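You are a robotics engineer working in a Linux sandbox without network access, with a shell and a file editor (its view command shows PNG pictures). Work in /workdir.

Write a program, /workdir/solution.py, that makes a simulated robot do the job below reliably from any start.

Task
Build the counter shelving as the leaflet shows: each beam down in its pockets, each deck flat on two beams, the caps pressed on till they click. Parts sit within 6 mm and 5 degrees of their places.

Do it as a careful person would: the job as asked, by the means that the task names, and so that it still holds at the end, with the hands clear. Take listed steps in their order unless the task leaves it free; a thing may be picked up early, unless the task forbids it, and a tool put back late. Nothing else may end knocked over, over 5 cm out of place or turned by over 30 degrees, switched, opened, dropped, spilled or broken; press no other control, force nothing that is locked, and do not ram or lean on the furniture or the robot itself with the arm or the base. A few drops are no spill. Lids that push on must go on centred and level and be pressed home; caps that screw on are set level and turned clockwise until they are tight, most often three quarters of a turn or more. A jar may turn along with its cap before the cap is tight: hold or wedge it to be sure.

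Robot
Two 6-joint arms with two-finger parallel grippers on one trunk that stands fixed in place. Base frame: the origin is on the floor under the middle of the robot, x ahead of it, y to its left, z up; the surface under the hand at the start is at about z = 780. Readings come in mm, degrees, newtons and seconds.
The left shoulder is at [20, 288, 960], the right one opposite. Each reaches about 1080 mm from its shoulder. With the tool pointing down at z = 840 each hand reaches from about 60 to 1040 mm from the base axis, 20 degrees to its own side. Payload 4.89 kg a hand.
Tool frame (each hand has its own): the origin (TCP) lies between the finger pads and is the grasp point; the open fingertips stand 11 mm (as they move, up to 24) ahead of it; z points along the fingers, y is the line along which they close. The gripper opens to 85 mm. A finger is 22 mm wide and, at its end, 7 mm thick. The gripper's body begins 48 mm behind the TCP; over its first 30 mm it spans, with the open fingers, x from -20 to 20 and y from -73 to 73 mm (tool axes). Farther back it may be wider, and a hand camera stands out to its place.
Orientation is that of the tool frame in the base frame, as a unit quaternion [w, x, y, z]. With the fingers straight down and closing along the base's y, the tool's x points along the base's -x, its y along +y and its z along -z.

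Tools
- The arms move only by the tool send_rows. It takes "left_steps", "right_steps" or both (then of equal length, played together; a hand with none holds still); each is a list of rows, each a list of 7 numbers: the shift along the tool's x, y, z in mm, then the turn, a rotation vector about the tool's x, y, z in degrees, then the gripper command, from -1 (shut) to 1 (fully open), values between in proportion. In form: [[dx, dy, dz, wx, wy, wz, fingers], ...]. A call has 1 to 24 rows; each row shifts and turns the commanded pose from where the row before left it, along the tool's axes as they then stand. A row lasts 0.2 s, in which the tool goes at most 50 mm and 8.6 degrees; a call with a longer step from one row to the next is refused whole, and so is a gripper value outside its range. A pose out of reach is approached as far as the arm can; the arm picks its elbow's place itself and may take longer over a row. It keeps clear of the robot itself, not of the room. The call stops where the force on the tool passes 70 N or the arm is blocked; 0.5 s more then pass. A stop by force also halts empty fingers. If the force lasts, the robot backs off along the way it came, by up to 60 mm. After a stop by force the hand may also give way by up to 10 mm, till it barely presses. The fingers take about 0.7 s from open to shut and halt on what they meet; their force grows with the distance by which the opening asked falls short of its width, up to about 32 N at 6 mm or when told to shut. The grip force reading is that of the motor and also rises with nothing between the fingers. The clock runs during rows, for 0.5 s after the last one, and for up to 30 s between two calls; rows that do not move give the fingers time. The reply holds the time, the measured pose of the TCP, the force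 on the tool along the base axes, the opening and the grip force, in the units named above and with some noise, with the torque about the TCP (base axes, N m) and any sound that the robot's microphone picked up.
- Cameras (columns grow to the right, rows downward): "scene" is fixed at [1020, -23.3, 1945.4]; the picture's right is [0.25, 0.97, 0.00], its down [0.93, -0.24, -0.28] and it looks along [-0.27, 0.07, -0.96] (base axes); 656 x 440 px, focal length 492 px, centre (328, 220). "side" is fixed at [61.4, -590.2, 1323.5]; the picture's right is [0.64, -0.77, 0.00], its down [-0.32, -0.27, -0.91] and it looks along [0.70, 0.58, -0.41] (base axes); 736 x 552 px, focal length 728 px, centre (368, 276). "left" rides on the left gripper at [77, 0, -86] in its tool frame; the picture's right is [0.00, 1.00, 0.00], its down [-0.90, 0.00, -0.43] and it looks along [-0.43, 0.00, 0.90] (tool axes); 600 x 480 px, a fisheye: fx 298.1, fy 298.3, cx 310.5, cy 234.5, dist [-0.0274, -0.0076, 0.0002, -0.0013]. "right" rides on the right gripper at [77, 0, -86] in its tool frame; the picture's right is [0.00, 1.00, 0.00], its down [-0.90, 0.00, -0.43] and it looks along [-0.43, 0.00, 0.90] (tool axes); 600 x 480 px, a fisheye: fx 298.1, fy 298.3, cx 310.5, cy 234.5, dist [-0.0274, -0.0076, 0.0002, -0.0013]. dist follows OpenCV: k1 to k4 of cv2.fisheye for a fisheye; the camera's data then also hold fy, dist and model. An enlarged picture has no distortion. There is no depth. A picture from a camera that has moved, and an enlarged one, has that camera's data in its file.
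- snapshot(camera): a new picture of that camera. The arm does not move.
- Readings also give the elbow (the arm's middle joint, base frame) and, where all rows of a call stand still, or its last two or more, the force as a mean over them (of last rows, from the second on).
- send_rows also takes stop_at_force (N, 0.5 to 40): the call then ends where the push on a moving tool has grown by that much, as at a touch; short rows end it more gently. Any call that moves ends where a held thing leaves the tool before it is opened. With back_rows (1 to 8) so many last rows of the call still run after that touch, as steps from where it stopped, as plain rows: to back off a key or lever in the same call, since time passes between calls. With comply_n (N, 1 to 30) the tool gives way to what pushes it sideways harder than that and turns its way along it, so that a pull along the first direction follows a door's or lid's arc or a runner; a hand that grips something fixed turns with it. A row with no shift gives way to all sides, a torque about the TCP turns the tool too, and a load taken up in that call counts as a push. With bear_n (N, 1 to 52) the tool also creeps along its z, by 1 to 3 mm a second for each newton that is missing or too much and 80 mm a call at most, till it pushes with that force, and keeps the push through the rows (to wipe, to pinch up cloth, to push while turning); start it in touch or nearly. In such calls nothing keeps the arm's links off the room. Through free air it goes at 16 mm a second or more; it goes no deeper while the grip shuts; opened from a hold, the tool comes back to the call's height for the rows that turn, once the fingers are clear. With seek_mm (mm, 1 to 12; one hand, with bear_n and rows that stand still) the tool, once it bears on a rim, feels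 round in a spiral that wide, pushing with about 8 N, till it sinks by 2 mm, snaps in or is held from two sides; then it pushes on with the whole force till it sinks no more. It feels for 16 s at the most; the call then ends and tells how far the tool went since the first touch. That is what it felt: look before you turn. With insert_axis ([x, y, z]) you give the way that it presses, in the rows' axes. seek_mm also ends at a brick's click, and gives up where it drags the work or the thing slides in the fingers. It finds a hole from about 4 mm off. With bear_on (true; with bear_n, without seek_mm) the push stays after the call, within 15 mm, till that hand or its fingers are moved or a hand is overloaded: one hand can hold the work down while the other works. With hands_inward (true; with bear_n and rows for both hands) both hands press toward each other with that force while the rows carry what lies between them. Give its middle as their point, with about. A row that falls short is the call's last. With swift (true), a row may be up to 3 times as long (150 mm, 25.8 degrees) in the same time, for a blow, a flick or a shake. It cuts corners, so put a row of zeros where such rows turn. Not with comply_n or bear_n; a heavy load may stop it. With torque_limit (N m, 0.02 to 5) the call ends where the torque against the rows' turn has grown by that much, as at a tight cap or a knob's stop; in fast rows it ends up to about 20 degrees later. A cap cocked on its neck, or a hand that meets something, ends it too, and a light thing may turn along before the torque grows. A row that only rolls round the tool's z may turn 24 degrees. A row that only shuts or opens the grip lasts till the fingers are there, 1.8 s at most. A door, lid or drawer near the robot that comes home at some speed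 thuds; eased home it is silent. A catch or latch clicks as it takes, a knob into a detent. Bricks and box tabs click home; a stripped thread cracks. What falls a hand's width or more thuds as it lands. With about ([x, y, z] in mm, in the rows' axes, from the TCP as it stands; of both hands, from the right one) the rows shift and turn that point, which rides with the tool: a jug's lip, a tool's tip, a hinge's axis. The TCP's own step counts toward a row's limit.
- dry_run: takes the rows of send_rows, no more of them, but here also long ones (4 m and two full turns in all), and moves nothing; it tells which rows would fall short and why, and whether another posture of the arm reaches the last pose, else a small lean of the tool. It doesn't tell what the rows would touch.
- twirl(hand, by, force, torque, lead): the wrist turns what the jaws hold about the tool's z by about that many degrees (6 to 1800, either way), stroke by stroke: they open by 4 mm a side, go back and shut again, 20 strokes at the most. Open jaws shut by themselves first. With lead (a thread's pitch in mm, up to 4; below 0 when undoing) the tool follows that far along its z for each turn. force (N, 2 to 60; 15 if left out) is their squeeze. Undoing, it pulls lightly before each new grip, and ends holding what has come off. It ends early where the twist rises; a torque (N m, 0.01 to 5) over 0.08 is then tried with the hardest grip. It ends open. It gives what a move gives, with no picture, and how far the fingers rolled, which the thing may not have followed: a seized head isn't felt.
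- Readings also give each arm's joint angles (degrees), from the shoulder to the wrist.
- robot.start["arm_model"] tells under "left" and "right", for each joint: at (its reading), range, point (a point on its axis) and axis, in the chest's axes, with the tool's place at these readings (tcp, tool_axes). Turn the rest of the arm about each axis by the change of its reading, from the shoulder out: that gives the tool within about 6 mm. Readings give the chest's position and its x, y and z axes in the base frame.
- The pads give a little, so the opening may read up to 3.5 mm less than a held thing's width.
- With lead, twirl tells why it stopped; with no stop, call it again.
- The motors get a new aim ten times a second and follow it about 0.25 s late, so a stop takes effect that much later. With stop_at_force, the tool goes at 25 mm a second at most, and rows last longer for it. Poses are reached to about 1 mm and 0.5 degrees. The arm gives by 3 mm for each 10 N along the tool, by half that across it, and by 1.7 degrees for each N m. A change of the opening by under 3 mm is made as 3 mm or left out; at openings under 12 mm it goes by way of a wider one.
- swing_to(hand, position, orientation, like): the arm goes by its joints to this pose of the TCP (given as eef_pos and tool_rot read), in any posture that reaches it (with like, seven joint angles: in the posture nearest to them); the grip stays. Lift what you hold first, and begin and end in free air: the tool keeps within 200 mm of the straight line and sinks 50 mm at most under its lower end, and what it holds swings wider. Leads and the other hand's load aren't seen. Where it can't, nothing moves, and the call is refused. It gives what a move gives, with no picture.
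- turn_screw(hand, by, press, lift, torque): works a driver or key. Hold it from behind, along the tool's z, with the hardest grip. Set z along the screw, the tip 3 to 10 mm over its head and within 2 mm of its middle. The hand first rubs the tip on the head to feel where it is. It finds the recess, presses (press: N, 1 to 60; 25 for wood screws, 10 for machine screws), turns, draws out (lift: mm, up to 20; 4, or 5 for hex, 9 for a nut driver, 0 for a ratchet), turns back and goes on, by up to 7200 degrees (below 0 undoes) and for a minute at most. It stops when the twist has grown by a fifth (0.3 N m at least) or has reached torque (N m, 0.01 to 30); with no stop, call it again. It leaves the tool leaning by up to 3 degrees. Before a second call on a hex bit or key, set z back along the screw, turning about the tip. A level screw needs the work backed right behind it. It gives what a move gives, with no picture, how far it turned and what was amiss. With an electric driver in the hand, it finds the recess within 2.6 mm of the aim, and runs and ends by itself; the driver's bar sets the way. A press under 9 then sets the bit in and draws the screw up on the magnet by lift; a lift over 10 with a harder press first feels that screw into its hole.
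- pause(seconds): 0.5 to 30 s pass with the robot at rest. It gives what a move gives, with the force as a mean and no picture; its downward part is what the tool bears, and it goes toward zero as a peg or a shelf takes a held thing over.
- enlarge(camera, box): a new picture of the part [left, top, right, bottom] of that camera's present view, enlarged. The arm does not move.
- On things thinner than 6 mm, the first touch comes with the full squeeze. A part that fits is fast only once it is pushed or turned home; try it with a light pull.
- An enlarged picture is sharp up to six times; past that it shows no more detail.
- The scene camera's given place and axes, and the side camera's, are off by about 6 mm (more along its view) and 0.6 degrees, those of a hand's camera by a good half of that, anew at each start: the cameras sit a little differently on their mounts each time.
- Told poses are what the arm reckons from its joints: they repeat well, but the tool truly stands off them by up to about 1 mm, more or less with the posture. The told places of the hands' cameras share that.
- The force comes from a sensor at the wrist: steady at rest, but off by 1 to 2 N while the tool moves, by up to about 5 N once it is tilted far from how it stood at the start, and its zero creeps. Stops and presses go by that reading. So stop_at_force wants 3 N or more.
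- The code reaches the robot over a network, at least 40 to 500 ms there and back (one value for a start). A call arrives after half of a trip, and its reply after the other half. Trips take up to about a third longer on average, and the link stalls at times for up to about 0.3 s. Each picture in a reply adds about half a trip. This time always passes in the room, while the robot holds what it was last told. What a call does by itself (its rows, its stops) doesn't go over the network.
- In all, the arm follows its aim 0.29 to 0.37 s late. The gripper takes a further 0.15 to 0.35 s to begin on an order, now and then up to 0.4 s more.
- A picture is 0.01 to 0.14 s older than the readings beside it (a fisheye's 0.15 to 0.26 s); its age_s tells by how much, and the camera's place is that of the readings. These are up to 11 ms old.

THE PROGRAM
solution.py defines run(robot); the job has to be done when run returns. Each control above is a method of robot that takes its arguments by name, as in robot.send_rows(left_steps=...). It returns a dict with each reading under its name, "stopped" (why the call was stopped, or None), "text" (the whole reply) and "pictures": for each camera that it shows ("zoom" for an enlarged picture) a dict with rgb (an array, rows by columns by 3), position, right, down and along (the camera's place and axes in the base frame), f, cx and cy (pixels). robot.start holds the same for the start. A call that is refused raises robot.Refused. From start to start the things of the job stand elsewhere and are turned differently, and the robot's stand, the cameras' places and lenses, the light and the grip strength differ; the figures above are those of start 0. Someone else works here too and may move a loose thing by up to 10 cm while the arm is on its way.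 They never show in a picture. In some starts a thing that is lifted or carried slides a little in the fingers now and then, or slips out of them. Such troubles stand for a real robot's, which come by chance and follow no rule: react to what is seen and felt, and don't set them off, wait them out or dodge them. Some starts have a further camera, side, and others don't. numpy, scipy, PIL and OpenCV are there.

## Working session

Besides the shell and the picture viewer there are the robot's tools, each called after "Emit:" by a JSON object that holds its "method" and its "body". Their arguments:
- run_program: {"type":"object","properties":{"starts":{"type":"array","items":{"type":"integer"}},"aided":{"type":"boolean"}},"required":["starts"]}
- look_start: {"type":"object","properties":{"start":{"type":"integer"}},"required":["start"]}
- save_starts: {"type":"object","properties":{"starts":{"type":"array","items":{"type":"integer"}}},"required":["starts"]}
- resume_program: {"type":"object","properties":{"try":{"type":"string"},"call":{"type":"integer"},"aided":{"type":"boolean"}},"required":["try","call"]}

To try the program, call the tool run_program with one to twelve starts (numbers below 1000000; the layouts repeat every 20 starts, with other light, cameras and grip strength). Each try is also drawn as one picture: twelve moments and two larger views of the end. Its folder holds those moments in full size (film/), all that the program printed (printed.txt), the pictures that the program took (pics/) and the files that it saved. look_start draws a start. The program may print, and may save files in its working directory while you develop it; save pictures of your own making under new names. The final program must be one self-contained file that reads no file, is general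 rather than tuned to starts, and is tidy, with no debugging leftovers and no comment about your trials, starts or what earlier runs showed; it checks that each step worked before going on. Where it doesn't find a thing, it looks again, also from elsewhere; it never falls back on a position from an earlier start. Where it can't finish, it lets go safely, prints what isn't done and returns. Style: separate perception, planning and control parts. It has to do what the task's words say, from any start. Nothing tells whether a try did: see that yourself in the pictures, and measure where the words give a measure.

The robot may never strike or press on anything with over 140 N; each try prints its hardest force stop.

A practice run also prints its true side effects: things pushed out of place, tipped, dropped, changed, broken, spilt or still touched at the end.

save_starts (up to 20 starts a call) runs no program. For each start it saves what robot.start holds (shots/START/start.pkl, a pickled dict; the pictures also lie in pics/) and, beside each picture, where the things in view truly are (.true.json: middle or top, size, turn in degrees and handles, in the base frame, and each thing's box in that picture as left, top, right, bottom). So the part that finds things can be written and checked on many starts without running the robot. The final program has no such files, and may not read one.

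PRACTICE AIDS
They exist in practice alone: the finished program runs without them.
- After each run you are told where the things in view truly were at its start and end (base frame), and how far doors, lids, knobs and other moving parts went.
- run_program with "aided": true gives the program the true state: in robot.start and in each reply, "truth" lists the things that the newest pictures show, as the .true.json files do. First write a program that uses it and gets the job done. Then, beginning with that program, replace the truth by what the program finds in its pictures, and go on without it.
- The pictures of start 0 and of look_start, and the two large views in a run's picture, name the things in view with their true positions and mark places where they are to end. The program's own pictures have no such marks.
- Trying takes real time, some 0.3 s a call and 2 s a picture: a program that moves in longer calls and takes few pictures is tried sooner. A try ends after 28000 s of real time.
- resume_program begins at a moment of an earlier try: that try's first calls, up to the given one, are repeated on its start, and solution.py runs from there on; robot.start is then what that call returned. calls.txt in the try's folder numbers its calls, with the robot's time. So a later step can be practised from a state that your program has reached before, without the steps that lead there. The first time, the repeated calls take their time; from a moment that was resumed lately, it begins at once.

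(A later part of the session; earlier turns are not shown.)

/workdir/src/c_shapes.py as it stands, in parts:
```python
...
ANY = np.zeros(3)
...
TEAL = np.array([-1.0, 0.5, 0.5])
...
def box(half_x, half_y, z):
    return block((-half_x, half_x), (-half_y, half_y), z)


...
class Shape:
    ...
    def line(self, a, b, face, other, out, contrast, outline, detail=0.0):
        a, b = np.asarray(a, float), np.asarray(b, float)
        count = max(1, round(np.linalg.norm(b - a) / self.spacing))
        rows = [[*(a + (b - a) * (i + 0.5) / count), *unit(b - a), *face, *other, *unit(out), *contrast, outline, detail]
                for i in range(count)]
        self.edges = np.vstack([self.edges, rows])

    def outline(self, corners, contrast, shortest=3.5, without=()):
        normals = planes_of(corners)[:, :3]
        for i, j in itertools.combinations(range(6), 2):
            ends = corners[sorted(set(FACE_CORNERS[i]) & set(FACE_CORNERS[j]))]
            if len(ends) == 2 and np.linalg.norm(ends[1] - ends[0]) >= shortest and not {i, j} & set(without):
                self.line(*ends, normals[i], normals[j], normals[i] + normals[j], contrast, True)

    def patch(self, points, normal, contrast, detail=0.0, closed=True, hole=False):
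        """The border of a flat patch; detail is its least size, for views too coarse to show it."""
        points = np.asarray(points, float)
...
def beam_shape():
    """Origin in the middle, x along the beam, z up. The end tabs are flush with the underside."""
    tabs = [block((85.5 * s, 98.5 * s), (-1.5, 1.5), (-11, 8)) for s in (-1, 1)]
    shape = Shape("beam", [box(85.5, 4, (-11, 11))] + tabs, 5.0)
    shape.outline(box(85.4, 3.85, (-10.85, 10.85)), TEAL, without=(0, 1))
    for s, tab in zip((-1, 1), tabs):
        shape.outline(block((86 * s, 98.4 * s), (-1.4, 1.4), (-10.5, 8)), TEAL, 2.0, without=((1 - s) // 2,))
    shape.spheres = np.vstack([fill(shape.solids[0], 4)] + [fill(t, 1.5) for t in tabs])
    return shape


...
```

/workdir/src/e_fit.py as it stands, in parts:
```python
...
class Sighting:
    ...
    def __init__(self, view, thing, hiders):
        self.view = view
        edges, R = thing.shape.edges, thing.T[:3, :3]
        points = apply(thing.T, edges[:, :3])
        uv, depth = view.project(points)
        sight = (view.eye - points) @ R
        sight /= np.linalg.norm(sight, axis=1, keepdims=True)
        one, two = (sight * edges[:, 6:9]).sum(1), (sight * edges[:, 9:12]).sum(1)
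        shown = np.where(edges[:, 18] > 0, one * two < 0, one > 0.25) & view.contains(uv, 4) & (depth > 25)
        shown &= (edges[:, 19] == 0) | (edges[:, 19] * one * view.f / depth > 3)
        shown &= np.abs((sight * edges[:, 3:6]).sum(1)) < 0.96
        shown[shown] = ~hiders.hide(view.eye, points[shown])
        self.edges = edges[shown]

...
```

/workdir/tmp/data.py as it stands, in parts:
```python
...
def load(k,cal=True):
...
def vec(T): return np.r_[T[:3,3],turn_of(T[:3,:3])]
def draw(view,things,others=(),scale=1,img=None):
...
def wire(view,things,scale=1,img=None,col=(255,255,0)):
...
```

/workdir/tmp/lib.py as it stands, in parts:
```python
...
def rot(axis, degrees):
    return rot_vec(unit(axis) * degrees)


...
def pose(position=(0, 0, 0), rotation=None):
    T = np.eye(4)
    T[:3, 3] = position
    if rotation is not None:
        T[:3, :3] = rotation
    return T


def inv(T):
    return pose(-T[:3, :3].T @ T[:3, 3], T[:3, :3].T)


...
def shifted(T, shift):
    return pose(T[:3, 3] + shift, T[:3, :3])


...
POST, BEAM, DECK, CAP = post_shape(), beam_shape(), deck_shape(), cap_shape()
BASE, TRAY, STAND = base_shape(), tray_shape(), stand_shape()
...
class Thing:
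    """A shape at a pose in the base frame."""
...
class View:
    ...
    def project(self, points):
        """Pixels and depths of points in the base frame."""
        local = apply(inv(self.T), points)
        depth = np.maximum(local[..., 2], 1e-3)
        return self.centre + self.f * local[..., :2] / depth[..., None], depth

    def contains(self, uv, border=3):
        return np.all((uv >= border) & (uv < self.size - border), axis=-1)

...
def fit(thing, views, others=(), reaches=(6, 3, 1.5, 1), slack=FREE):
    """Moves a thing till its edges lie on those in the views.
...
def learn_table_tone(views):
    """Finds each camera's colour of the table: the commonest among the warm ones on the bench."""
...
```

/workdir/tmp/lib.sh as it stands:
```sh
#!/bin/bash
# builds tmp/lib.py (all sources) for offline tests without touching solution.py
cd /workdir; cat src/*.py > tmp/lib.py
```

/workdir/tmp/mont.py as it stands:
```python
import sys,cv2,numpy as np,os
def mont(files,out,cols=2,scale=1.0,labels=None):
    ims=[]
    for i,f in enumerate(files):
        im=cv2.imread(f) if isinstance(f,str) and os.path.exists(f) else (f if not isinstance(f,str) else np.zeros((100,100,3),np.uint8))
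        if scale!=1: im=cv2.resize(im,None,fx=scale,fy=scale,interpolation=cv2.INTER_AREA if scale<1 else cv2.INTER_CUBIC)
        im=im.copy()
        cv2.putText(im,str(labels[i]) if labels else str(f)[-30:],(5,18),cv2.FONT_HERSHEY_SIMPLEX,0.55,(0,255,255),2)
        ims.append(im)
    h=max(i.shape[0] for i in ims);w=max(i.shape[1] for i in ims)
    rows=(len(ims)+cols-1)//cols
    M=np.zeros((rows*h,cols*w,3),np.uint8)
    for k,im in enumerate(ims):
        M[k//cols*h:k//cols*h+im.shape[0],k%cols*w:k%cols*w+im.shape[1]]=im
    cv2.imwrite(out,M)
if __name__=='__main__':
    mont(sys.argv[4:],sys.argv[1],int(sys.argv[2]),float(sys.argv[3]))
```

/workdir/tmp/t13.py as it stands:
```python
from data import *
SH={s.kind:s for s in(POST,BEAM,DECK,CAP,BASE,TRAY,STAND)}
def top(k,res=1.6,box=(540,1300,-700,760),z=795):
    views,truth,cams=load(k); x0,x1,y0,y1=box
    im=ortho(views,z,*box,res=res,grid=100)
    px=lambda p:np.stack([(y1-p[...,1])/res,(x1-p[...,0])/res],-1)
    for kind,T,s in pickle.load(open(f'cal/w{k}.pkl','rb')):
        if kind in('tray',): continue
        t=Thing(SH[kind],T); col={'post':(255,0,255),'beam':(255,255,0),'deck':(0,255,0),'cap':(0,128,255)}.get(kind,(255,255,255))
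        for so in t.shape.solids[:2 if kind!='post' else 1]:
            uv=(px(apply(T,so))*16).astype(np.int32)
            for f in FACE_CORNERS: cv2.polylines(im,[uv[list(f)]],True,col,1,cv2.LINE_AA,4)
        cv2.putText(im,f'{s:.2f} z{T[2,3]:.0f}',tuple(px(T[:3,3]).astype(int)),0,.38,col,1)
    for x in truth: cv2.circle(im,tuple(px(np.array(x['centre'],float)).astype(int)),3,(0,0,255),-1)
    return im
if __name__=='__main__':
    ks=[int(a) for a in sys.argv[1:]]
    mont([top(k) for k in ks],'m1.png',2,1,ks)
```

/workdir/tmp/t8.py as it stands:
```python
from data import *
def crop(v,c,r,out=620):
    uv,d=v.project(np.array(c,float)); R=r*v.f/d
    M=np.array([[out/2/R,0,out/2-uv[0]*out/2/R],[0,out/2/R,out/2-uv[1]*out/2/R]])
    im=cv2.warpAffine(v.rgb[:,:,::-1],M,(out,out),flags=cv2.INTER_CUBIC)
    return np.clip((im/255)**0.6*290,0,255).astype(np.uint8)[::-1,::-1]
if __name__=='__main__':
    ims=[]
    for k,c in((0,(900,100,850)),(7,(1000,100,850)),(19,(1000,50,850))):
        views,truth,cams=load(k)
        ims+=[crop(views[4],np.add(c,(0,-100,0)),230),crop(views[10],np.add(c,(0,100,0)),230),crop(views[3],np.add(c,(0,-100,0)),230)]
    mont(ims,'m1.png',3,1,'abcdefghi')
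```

View /workdir/tmp/m1.png

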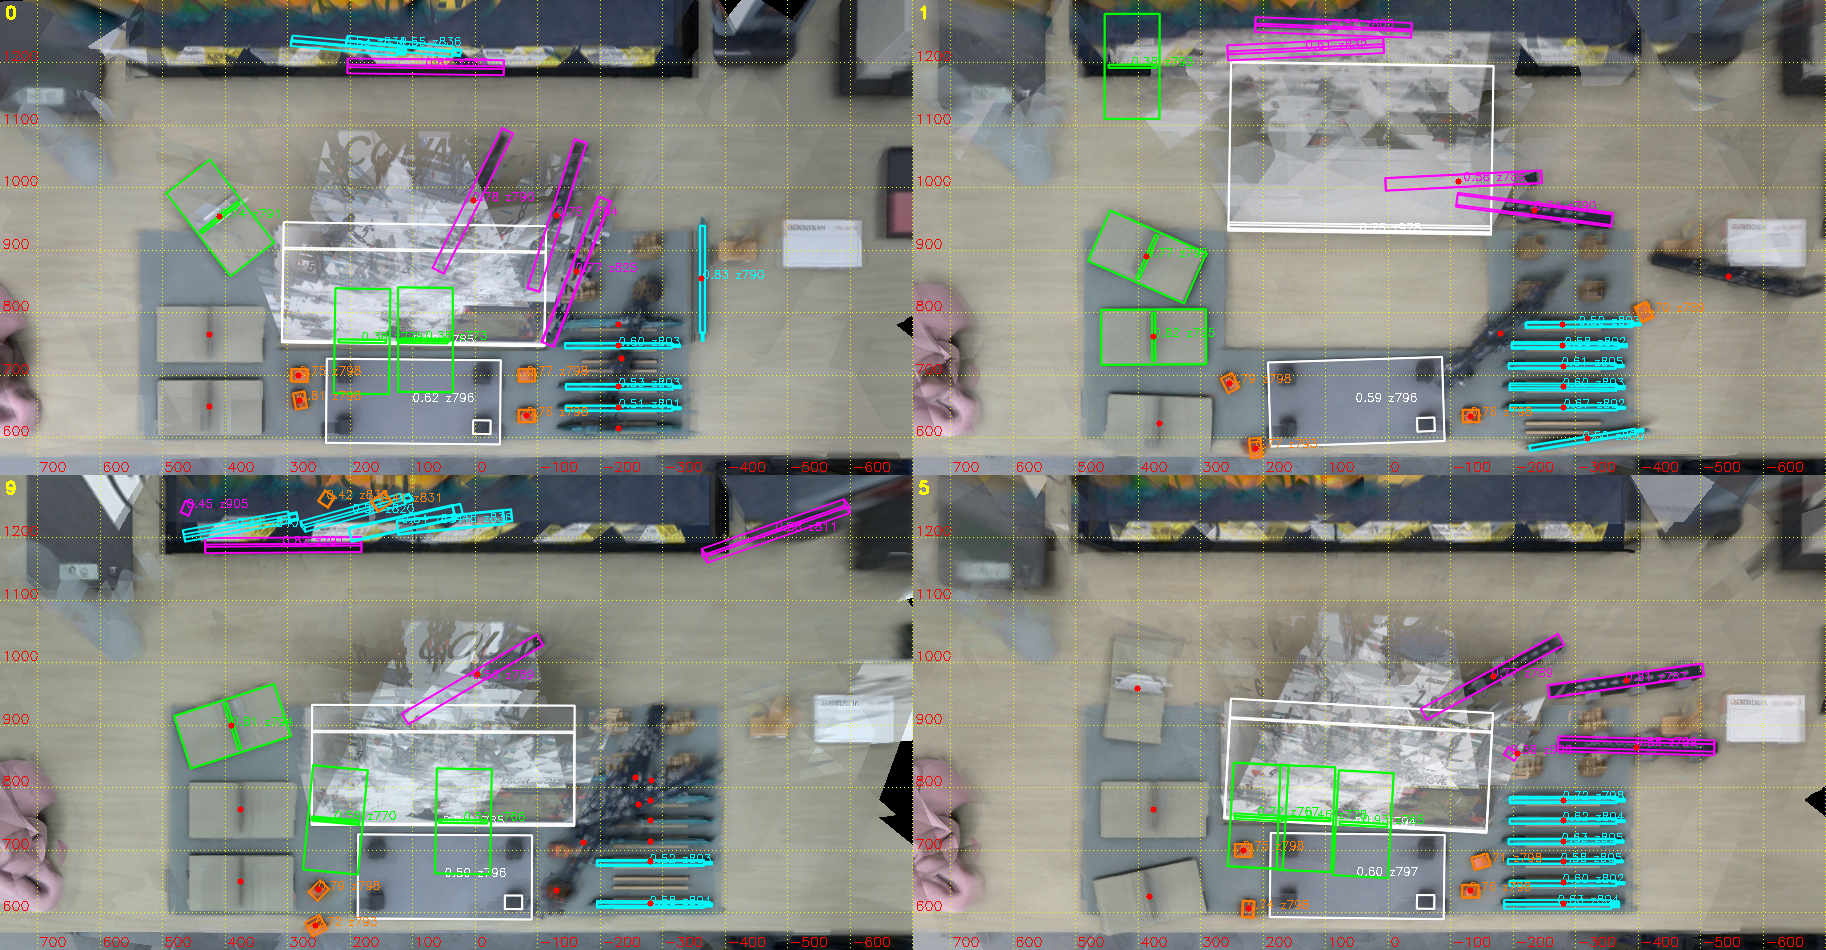

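```bash
cd /workdir/tmp; cat > t14.py <<'EOF'
from data import *
from t13 import SH
from t8 import crop
k=int(sys.argv[1])
views,truth,cams=load(k); learn_table_tone(views)
W=[Thing(SH[a],T,s) for a,T,s in pickle.load(open(f'cal/w{k}.pkl','rb'))]
known=[t for t in W if t.shape in(STAND,TRAY,BASE)]
B=[x for x in truth if 'beam' in x['name']]
G=[Thing(BEAM,pose(x['centre'],rot(Z,x['yaw_deg'] if 'yaw_deg' in x else 90))) for x in B]
print(B[0])
out=[]
for g in G:
    o=known+[h for h in G if h is not g]
    a=fit(g,views,o,(2,1.5,1,1)); b=fit(Thing(BEAM,shifted(g.T,4.5*Z)),views,o,(2,1.5,1,1))
    print(g.at,vec(inv(g.T)@a.T),round(a.score,2),round(a.support),'|',vec(inv(g.T)@b.T),round(b.score,2),round(b.support)); out.append(a)
ims=[]
for v in views[1:4]:
    v2=copy.copy(v); im=draw(v,out,known+out,3)
    uv=v.project(np.mean([g.at for g in G],0))[0]*3
    u,w=uv.astype(int); im=im[max(w-380,0):w+380,max(u-320,0):u+320]
    ims.append(np.clip((im/255)**.7*290,0,255).astype(np.uint8))
mont(ims,'m1.png',3,1,'abc')
EOF
python3 t14.py 16
```

```text
{'name': 'shelving beam', 'centre': [830.0, -280.0, 799.0], 'size': [197.0, 8.0, 22.0], 'yaw': -90.0, 'tilt': 0, 'foot_top_z': [788.0, 810.0]}
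[ 830. -280.  799.] [ 0.71 -0.36  2.03  3.45  0.09  0.21] 0.67 313 | [-0.37 -1.83 -0.12 -2.75  0.83 -0.48] 0.72 337
[ 797. -280.  799.] [-0.74 -1.39  1.76  1.16  0.55 -0.23] 0.65 408 | [-0.65 -1.54  1.66  0.34  0.77 -0.33] 0.66 429
[ 764. -280.  799.] [-0.32 -0.72 -3.48 -4.4   0.2   0.05] 0.55 202 | [-0.46 -0.56  4.83 -0.93 -0.47  0.03] 0.56 373
[ 731. -280.  799.] [-0.23  0.61 -0.73  4.94  2.43  0.21] 0.6 245 | [ 0.   -0.69  4.02  1.53 -1.03 -0.18] 0.54 323
[ 698. -280.  799.] [ 0.28 -0.16 -1.22  1.64  1.62  0.5 ] 0.53 194 | [ 0.82 -0.7   3.13  3.99 -0.38  0.2 ] 0.53 296
[ 664. -280.  799.] [-0.27 -0.14  1.04 -3.23 -0.1  -0.09] 0.6 296 | [ 1.02  0.52  1.72  2.92 -0.16 -0.14] 0.55 260
```

View /workdir/tmp/m1.png

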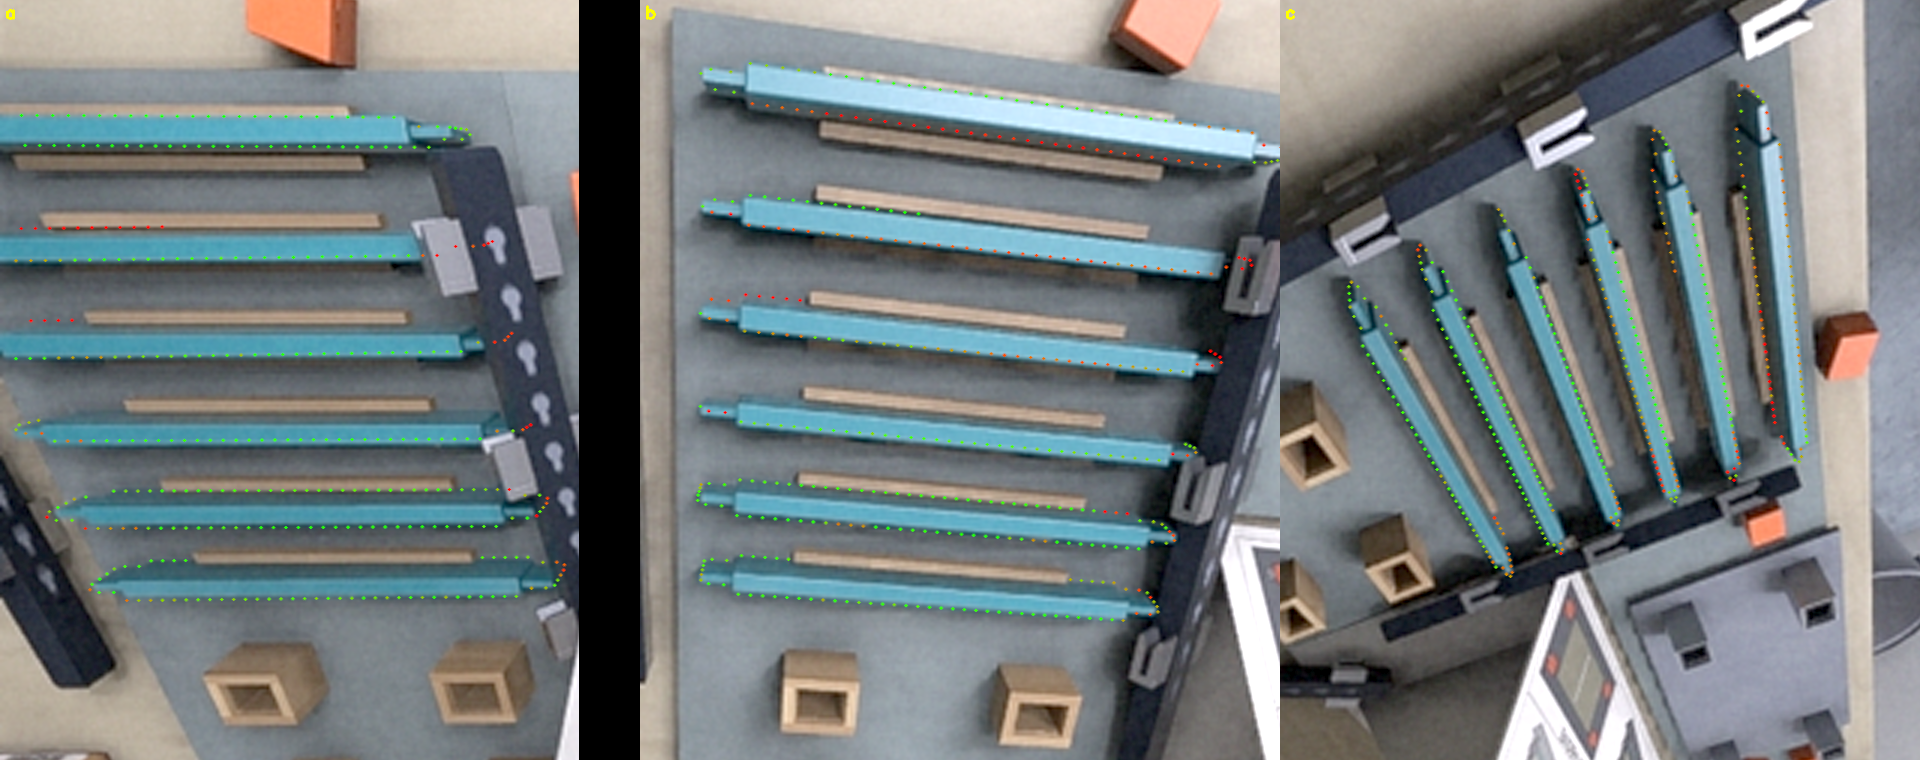

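```bash
cd /workdir; python3 - <<'EOF'
import re
p='src/c_shapes.py'; s=open(p).read()
s=s.replace('''    def outline(self, corners, contrast, shortest=3.5, without=()):''','''    def outline(self, corners, contrast, shortest=3.5, without=(), creases=False):''')
s=s.replace('''                self.line(*ends, normals[i], normals[j], normals[i] + normals[j], contrast, True)
''','''                self.line(*ends, normals[i], normals[j], normals[i] + normals[j], contrast, True)
                if creases:
                    self.line(*ends, normals[i], normals[j], normals[i] + normals[j], ANY, False, 6.0)
''')
s=s.replace("shape.outline(box(85.4, 3.85, (-10.85, 10.85)), TEAL, without=(0, 1))","shape.outline(box(85.4, 3.85, (-10.85, 10.85)), TEAL, without=(0, 1), creases=True)")
open(p,'w').write(s)
p='src/e_fit.py'; s=open(p).read()
s=s.replace("one * two < 0, one > 0.25)","one * two < 0, np.minimum(one, two) > 0.2)")
open(p,'w').write(s)
EOF
cd tmp; python3 t14.py 16
```

```text
{'name': 'shelving beam', 'centre': [830.0, -280.0, 799.0], 'size': [197.0, 8.0, 22.0], 'yaw': -90.0, 'tilt': 0, 'foot_top_z': [788.0, 810.0]}
[ 830. -280.  799.] [ 0.71 -0.36  2.03  3.45  0.09  0.21] 0.67 313 | [-0.37 -1.83 -0.12 -2.75  0.83 -0.48] 0.72 337
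[ 797. -280.  799.] [-0.74 -1.39  1.76  1.16  0.55 -0.23] 0.65 408 | [-0.65 -1.54  1.66  0.34  0.77 -0.33] 0.66 429
[ 764. -280.  799.] [-0.32 -0.72 -3.48 -4.4   0.2   0.05] 0.55 202 | [-0.46 -0.56  4.83 -0.93 -0.47  0.03] 0.56 373
[ 731. -280.  799.] [-0.23  0.61 -0.73  4.94  2.43  0.21] 0.6 245 | [-0.04 -0.68  4.02  1.54 -1.05 -0.18] 0.54 323
[ 698. -280.  799.] [ 0.43 -0.22 -1.09  1.46  1.88  0.51] 0.53 214 | [ 0.89 -0.72  3.26  4.14 -0.27  0.21] 0.54 305
[ 664. -280.  799.] [-0.21 -0.32  2.08 -3.89  0.54  0.05] 0.61 315 | [ 0.4   0.53  2.38  1.98 -0.26 -0.22] 0.57 276
```

```bash
cd /workdir/tmp; cat > t14.py <<'EOF'
from data import *
from t13 import SH
k=int(sys.argv[1])
views,truth,cams=load(k); learn_table_tone(views)
W=[Thing(SH[a],T,s) for a,T,s in pickle.load(open(f'cal/w{k}.pkl','rb'))]
known=[t for t in W if t.shape in(STAND,TRAY,BASE,POST)]
B=[x for x in truth if 'beam' in x['name']]
print([(x['centre'],x['yaw'],x['tilt']) for x in B])
G=[Thing(BEAM,pose(x['centre'],rot(Z,x['yaw']))) for x in B]
ims=[]
for v in views:
    uv=v.project(np.mean([g.at for g in G],0))[0]
    if not v.contains(uv,-40): continue
    print(v.eye)
    im=wire(v,G,4); im=cv2.addWeighted(im,.5,wire(v,[],4),.5,0)
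    u,w=(uv*4).astype(int); im=im[max(w-400,0):w+400,max(u-320,0):u+320]
    ims.append(np.clip((im/255)**.7*290,0,255).astype(np.uint8))
mont(ims[:3],'m1.png',3,1,'abcdef')
EOF
python3 t14.py 16
```

```text
[([830.0, -280.0, 799.0], -90.0, 0), ([797.0, -280.0, 799.0], -90.0, 0), ([764.0, -280.0, 799.0], -90.0, 0), ([731.0, -280.0, 799.0], -90.0, 0), ([698.0, -280.0, 799.0], -90.0, 0), ([664.0, -280.0, 799.0], -90.0, 8)]
[ 610.7   102.85 1177.8 ]
[ 660.41  -37.   1166.81]
[ 690.64 -346.34 1167.35]
[ 761.4  -584.58 1137.97]
[ 871.5  -464.7  1148.35]
[ 780.38 -207.04 1197.93]
[ 758.26  733.11 1137.82]
[ 839.49  621.59 1147.54]
```

View /workdir/tmp/m1.png

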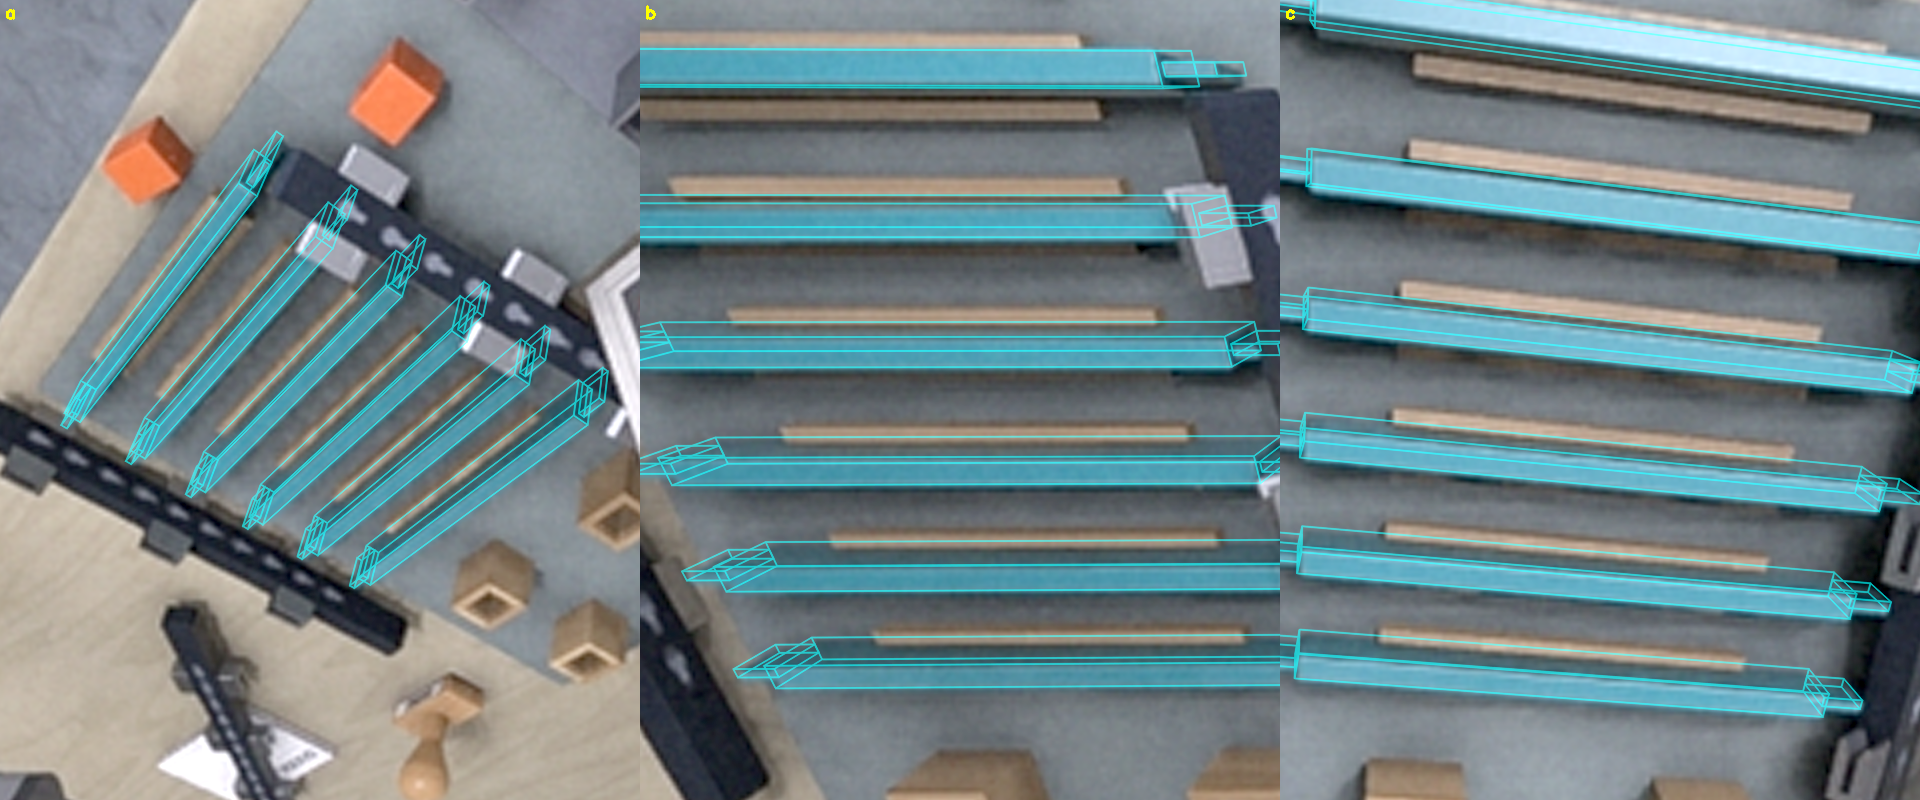

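```bash
cd /workdir; sed -i 's/ANY, False, 6.0)/ANY, False)/' src/c_shapes.py; sed -i 's/np.minimum(one, two) > 0.2)/np.minimum(one, two) > np.where(one == two, 0.25, 0))/' src/e_fit.py
cd tmp; cat > t14.py <<'EOF'
from data import *
from t13 import SH
for k in map(int,sys.argv[1:]):
    views,truth,cams=load(k); learn_table_tone(views)
    W=[Thing(SH[a],T,s) for a,T,s in pickle.load(open(f'cal/w{k}.pkl','rb'))]
    known=[t for t in W if t.shape in(STAND,TRAY,BASE,POST)]
    B=[x for x in truth if 'beam' in x['name']]
    G=[Thing(BEAM,pose(x['centre'],rot(Z,x['yaw']))) for x in B]
    for g,x in zip(G,B):
        o=known+[h for h in G if h is not g]
        a=fit(g,views,o,(2,1.5,1,1)); b=fit(Thing(BEAM,shifted(g.T,4.5*Z)),views,o,(5,3,1.5,1))
        print(g.at,x['tilt'],vec(inv(g.T)@a.T),round(a.score,2),round(a.support),'|',vec(inv(g.T)@b.T),round(b.score,2),round(b.support))
EOF
python3 t14.py 16 5
```

```text
[ 830. -280.  799.] 0 [ 0.26  1.21  0.12  3.31 -0.15 -0.05] 0.75 550 | [ 0.29  1.29  0.2   3.79 -0.14 -0.05] 0.75 568
[ 797. -280.  799.] 0 [ 0.24  1.02  0.24  2.67 -0.03 -0.08] 0.68 557 | [ 0.29  1.27  0.25  3.86  0.01 -0.14] 0.69 571
[ 764. -280.  799.] 0 [-0.03  0.11  0.73 -1.7   0.11  0.02] 0.66 520 | [ 0.37  1.09  0.49  3.21 -0.   -0.07] 0.72 569
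[ 731. -280.  799.] 0 [-0.06 -0.54  0.45 -4.16 -0.33  0.03] 0.71 495 | [-0.06 -0.53  0.48 -4.16 -0.33  0.03] 0.71 497
[ 698. -280.  799.] 0 [-0.33  0.42  0.54 -0.98 -0.34  0.33] 0.69 452 | [-0.36  0.4   1.24 -1.99 -0.09  0.26] 0.68 467
[ 664. -280.  799.] 8 [ 0.17 -0.04  1.23  4.63  0.01 -0.08] 0.7 464 | [ 0.08 -0.08  1.45  4.3  -0.32 -0.11] 0.66 442
[ 780. -280.  799.] 0 [-0.48 -0.04  1.05  2.35 -0.21  0.1 ] 0.68 438 | [-0.48  0.46  0.81  5.01 -0.18  0.09] 0.77 506
[ 747. -280.  799.] 0 [-1.73  0.34  2.18  2.64 -0.22  0.08] 0.68 540 | [-0.63 -0.43  3.1  -1.81 -0.38  0.1 ] 0.66 534
[ 714. -280.  799.] 0 [-1.28 -0.05  2.61 -0.73  0.5   0.02] 0.65 507 | [-0.5  -0.58  3.31 -3.89  0.43 -0.07] 0.66 512
[ 681. -280.  799.] 0 [-1.08  0.17  2.13  0.36  0.33 -0.01] 0.68 499 | [-1.2   0.21  2.34  0.4   0.12  0.03] 0.68 500
[ 648. -280.  799.] 0 [-0.74 -0.51  2.18 -2.63  0.21  0.02] 0.69 450 | [-0.75 -0.51  2.19 -2.65  0.24  0.01] 0.67 451
[ 615. -280.  799.] 0 [-0.25  0.35  3.   -0.8  -0.28  0.05] 0.72 413 | [-0.85 -0.2   3.56 -4.51  0.09 -0.09] 0.66 427
```

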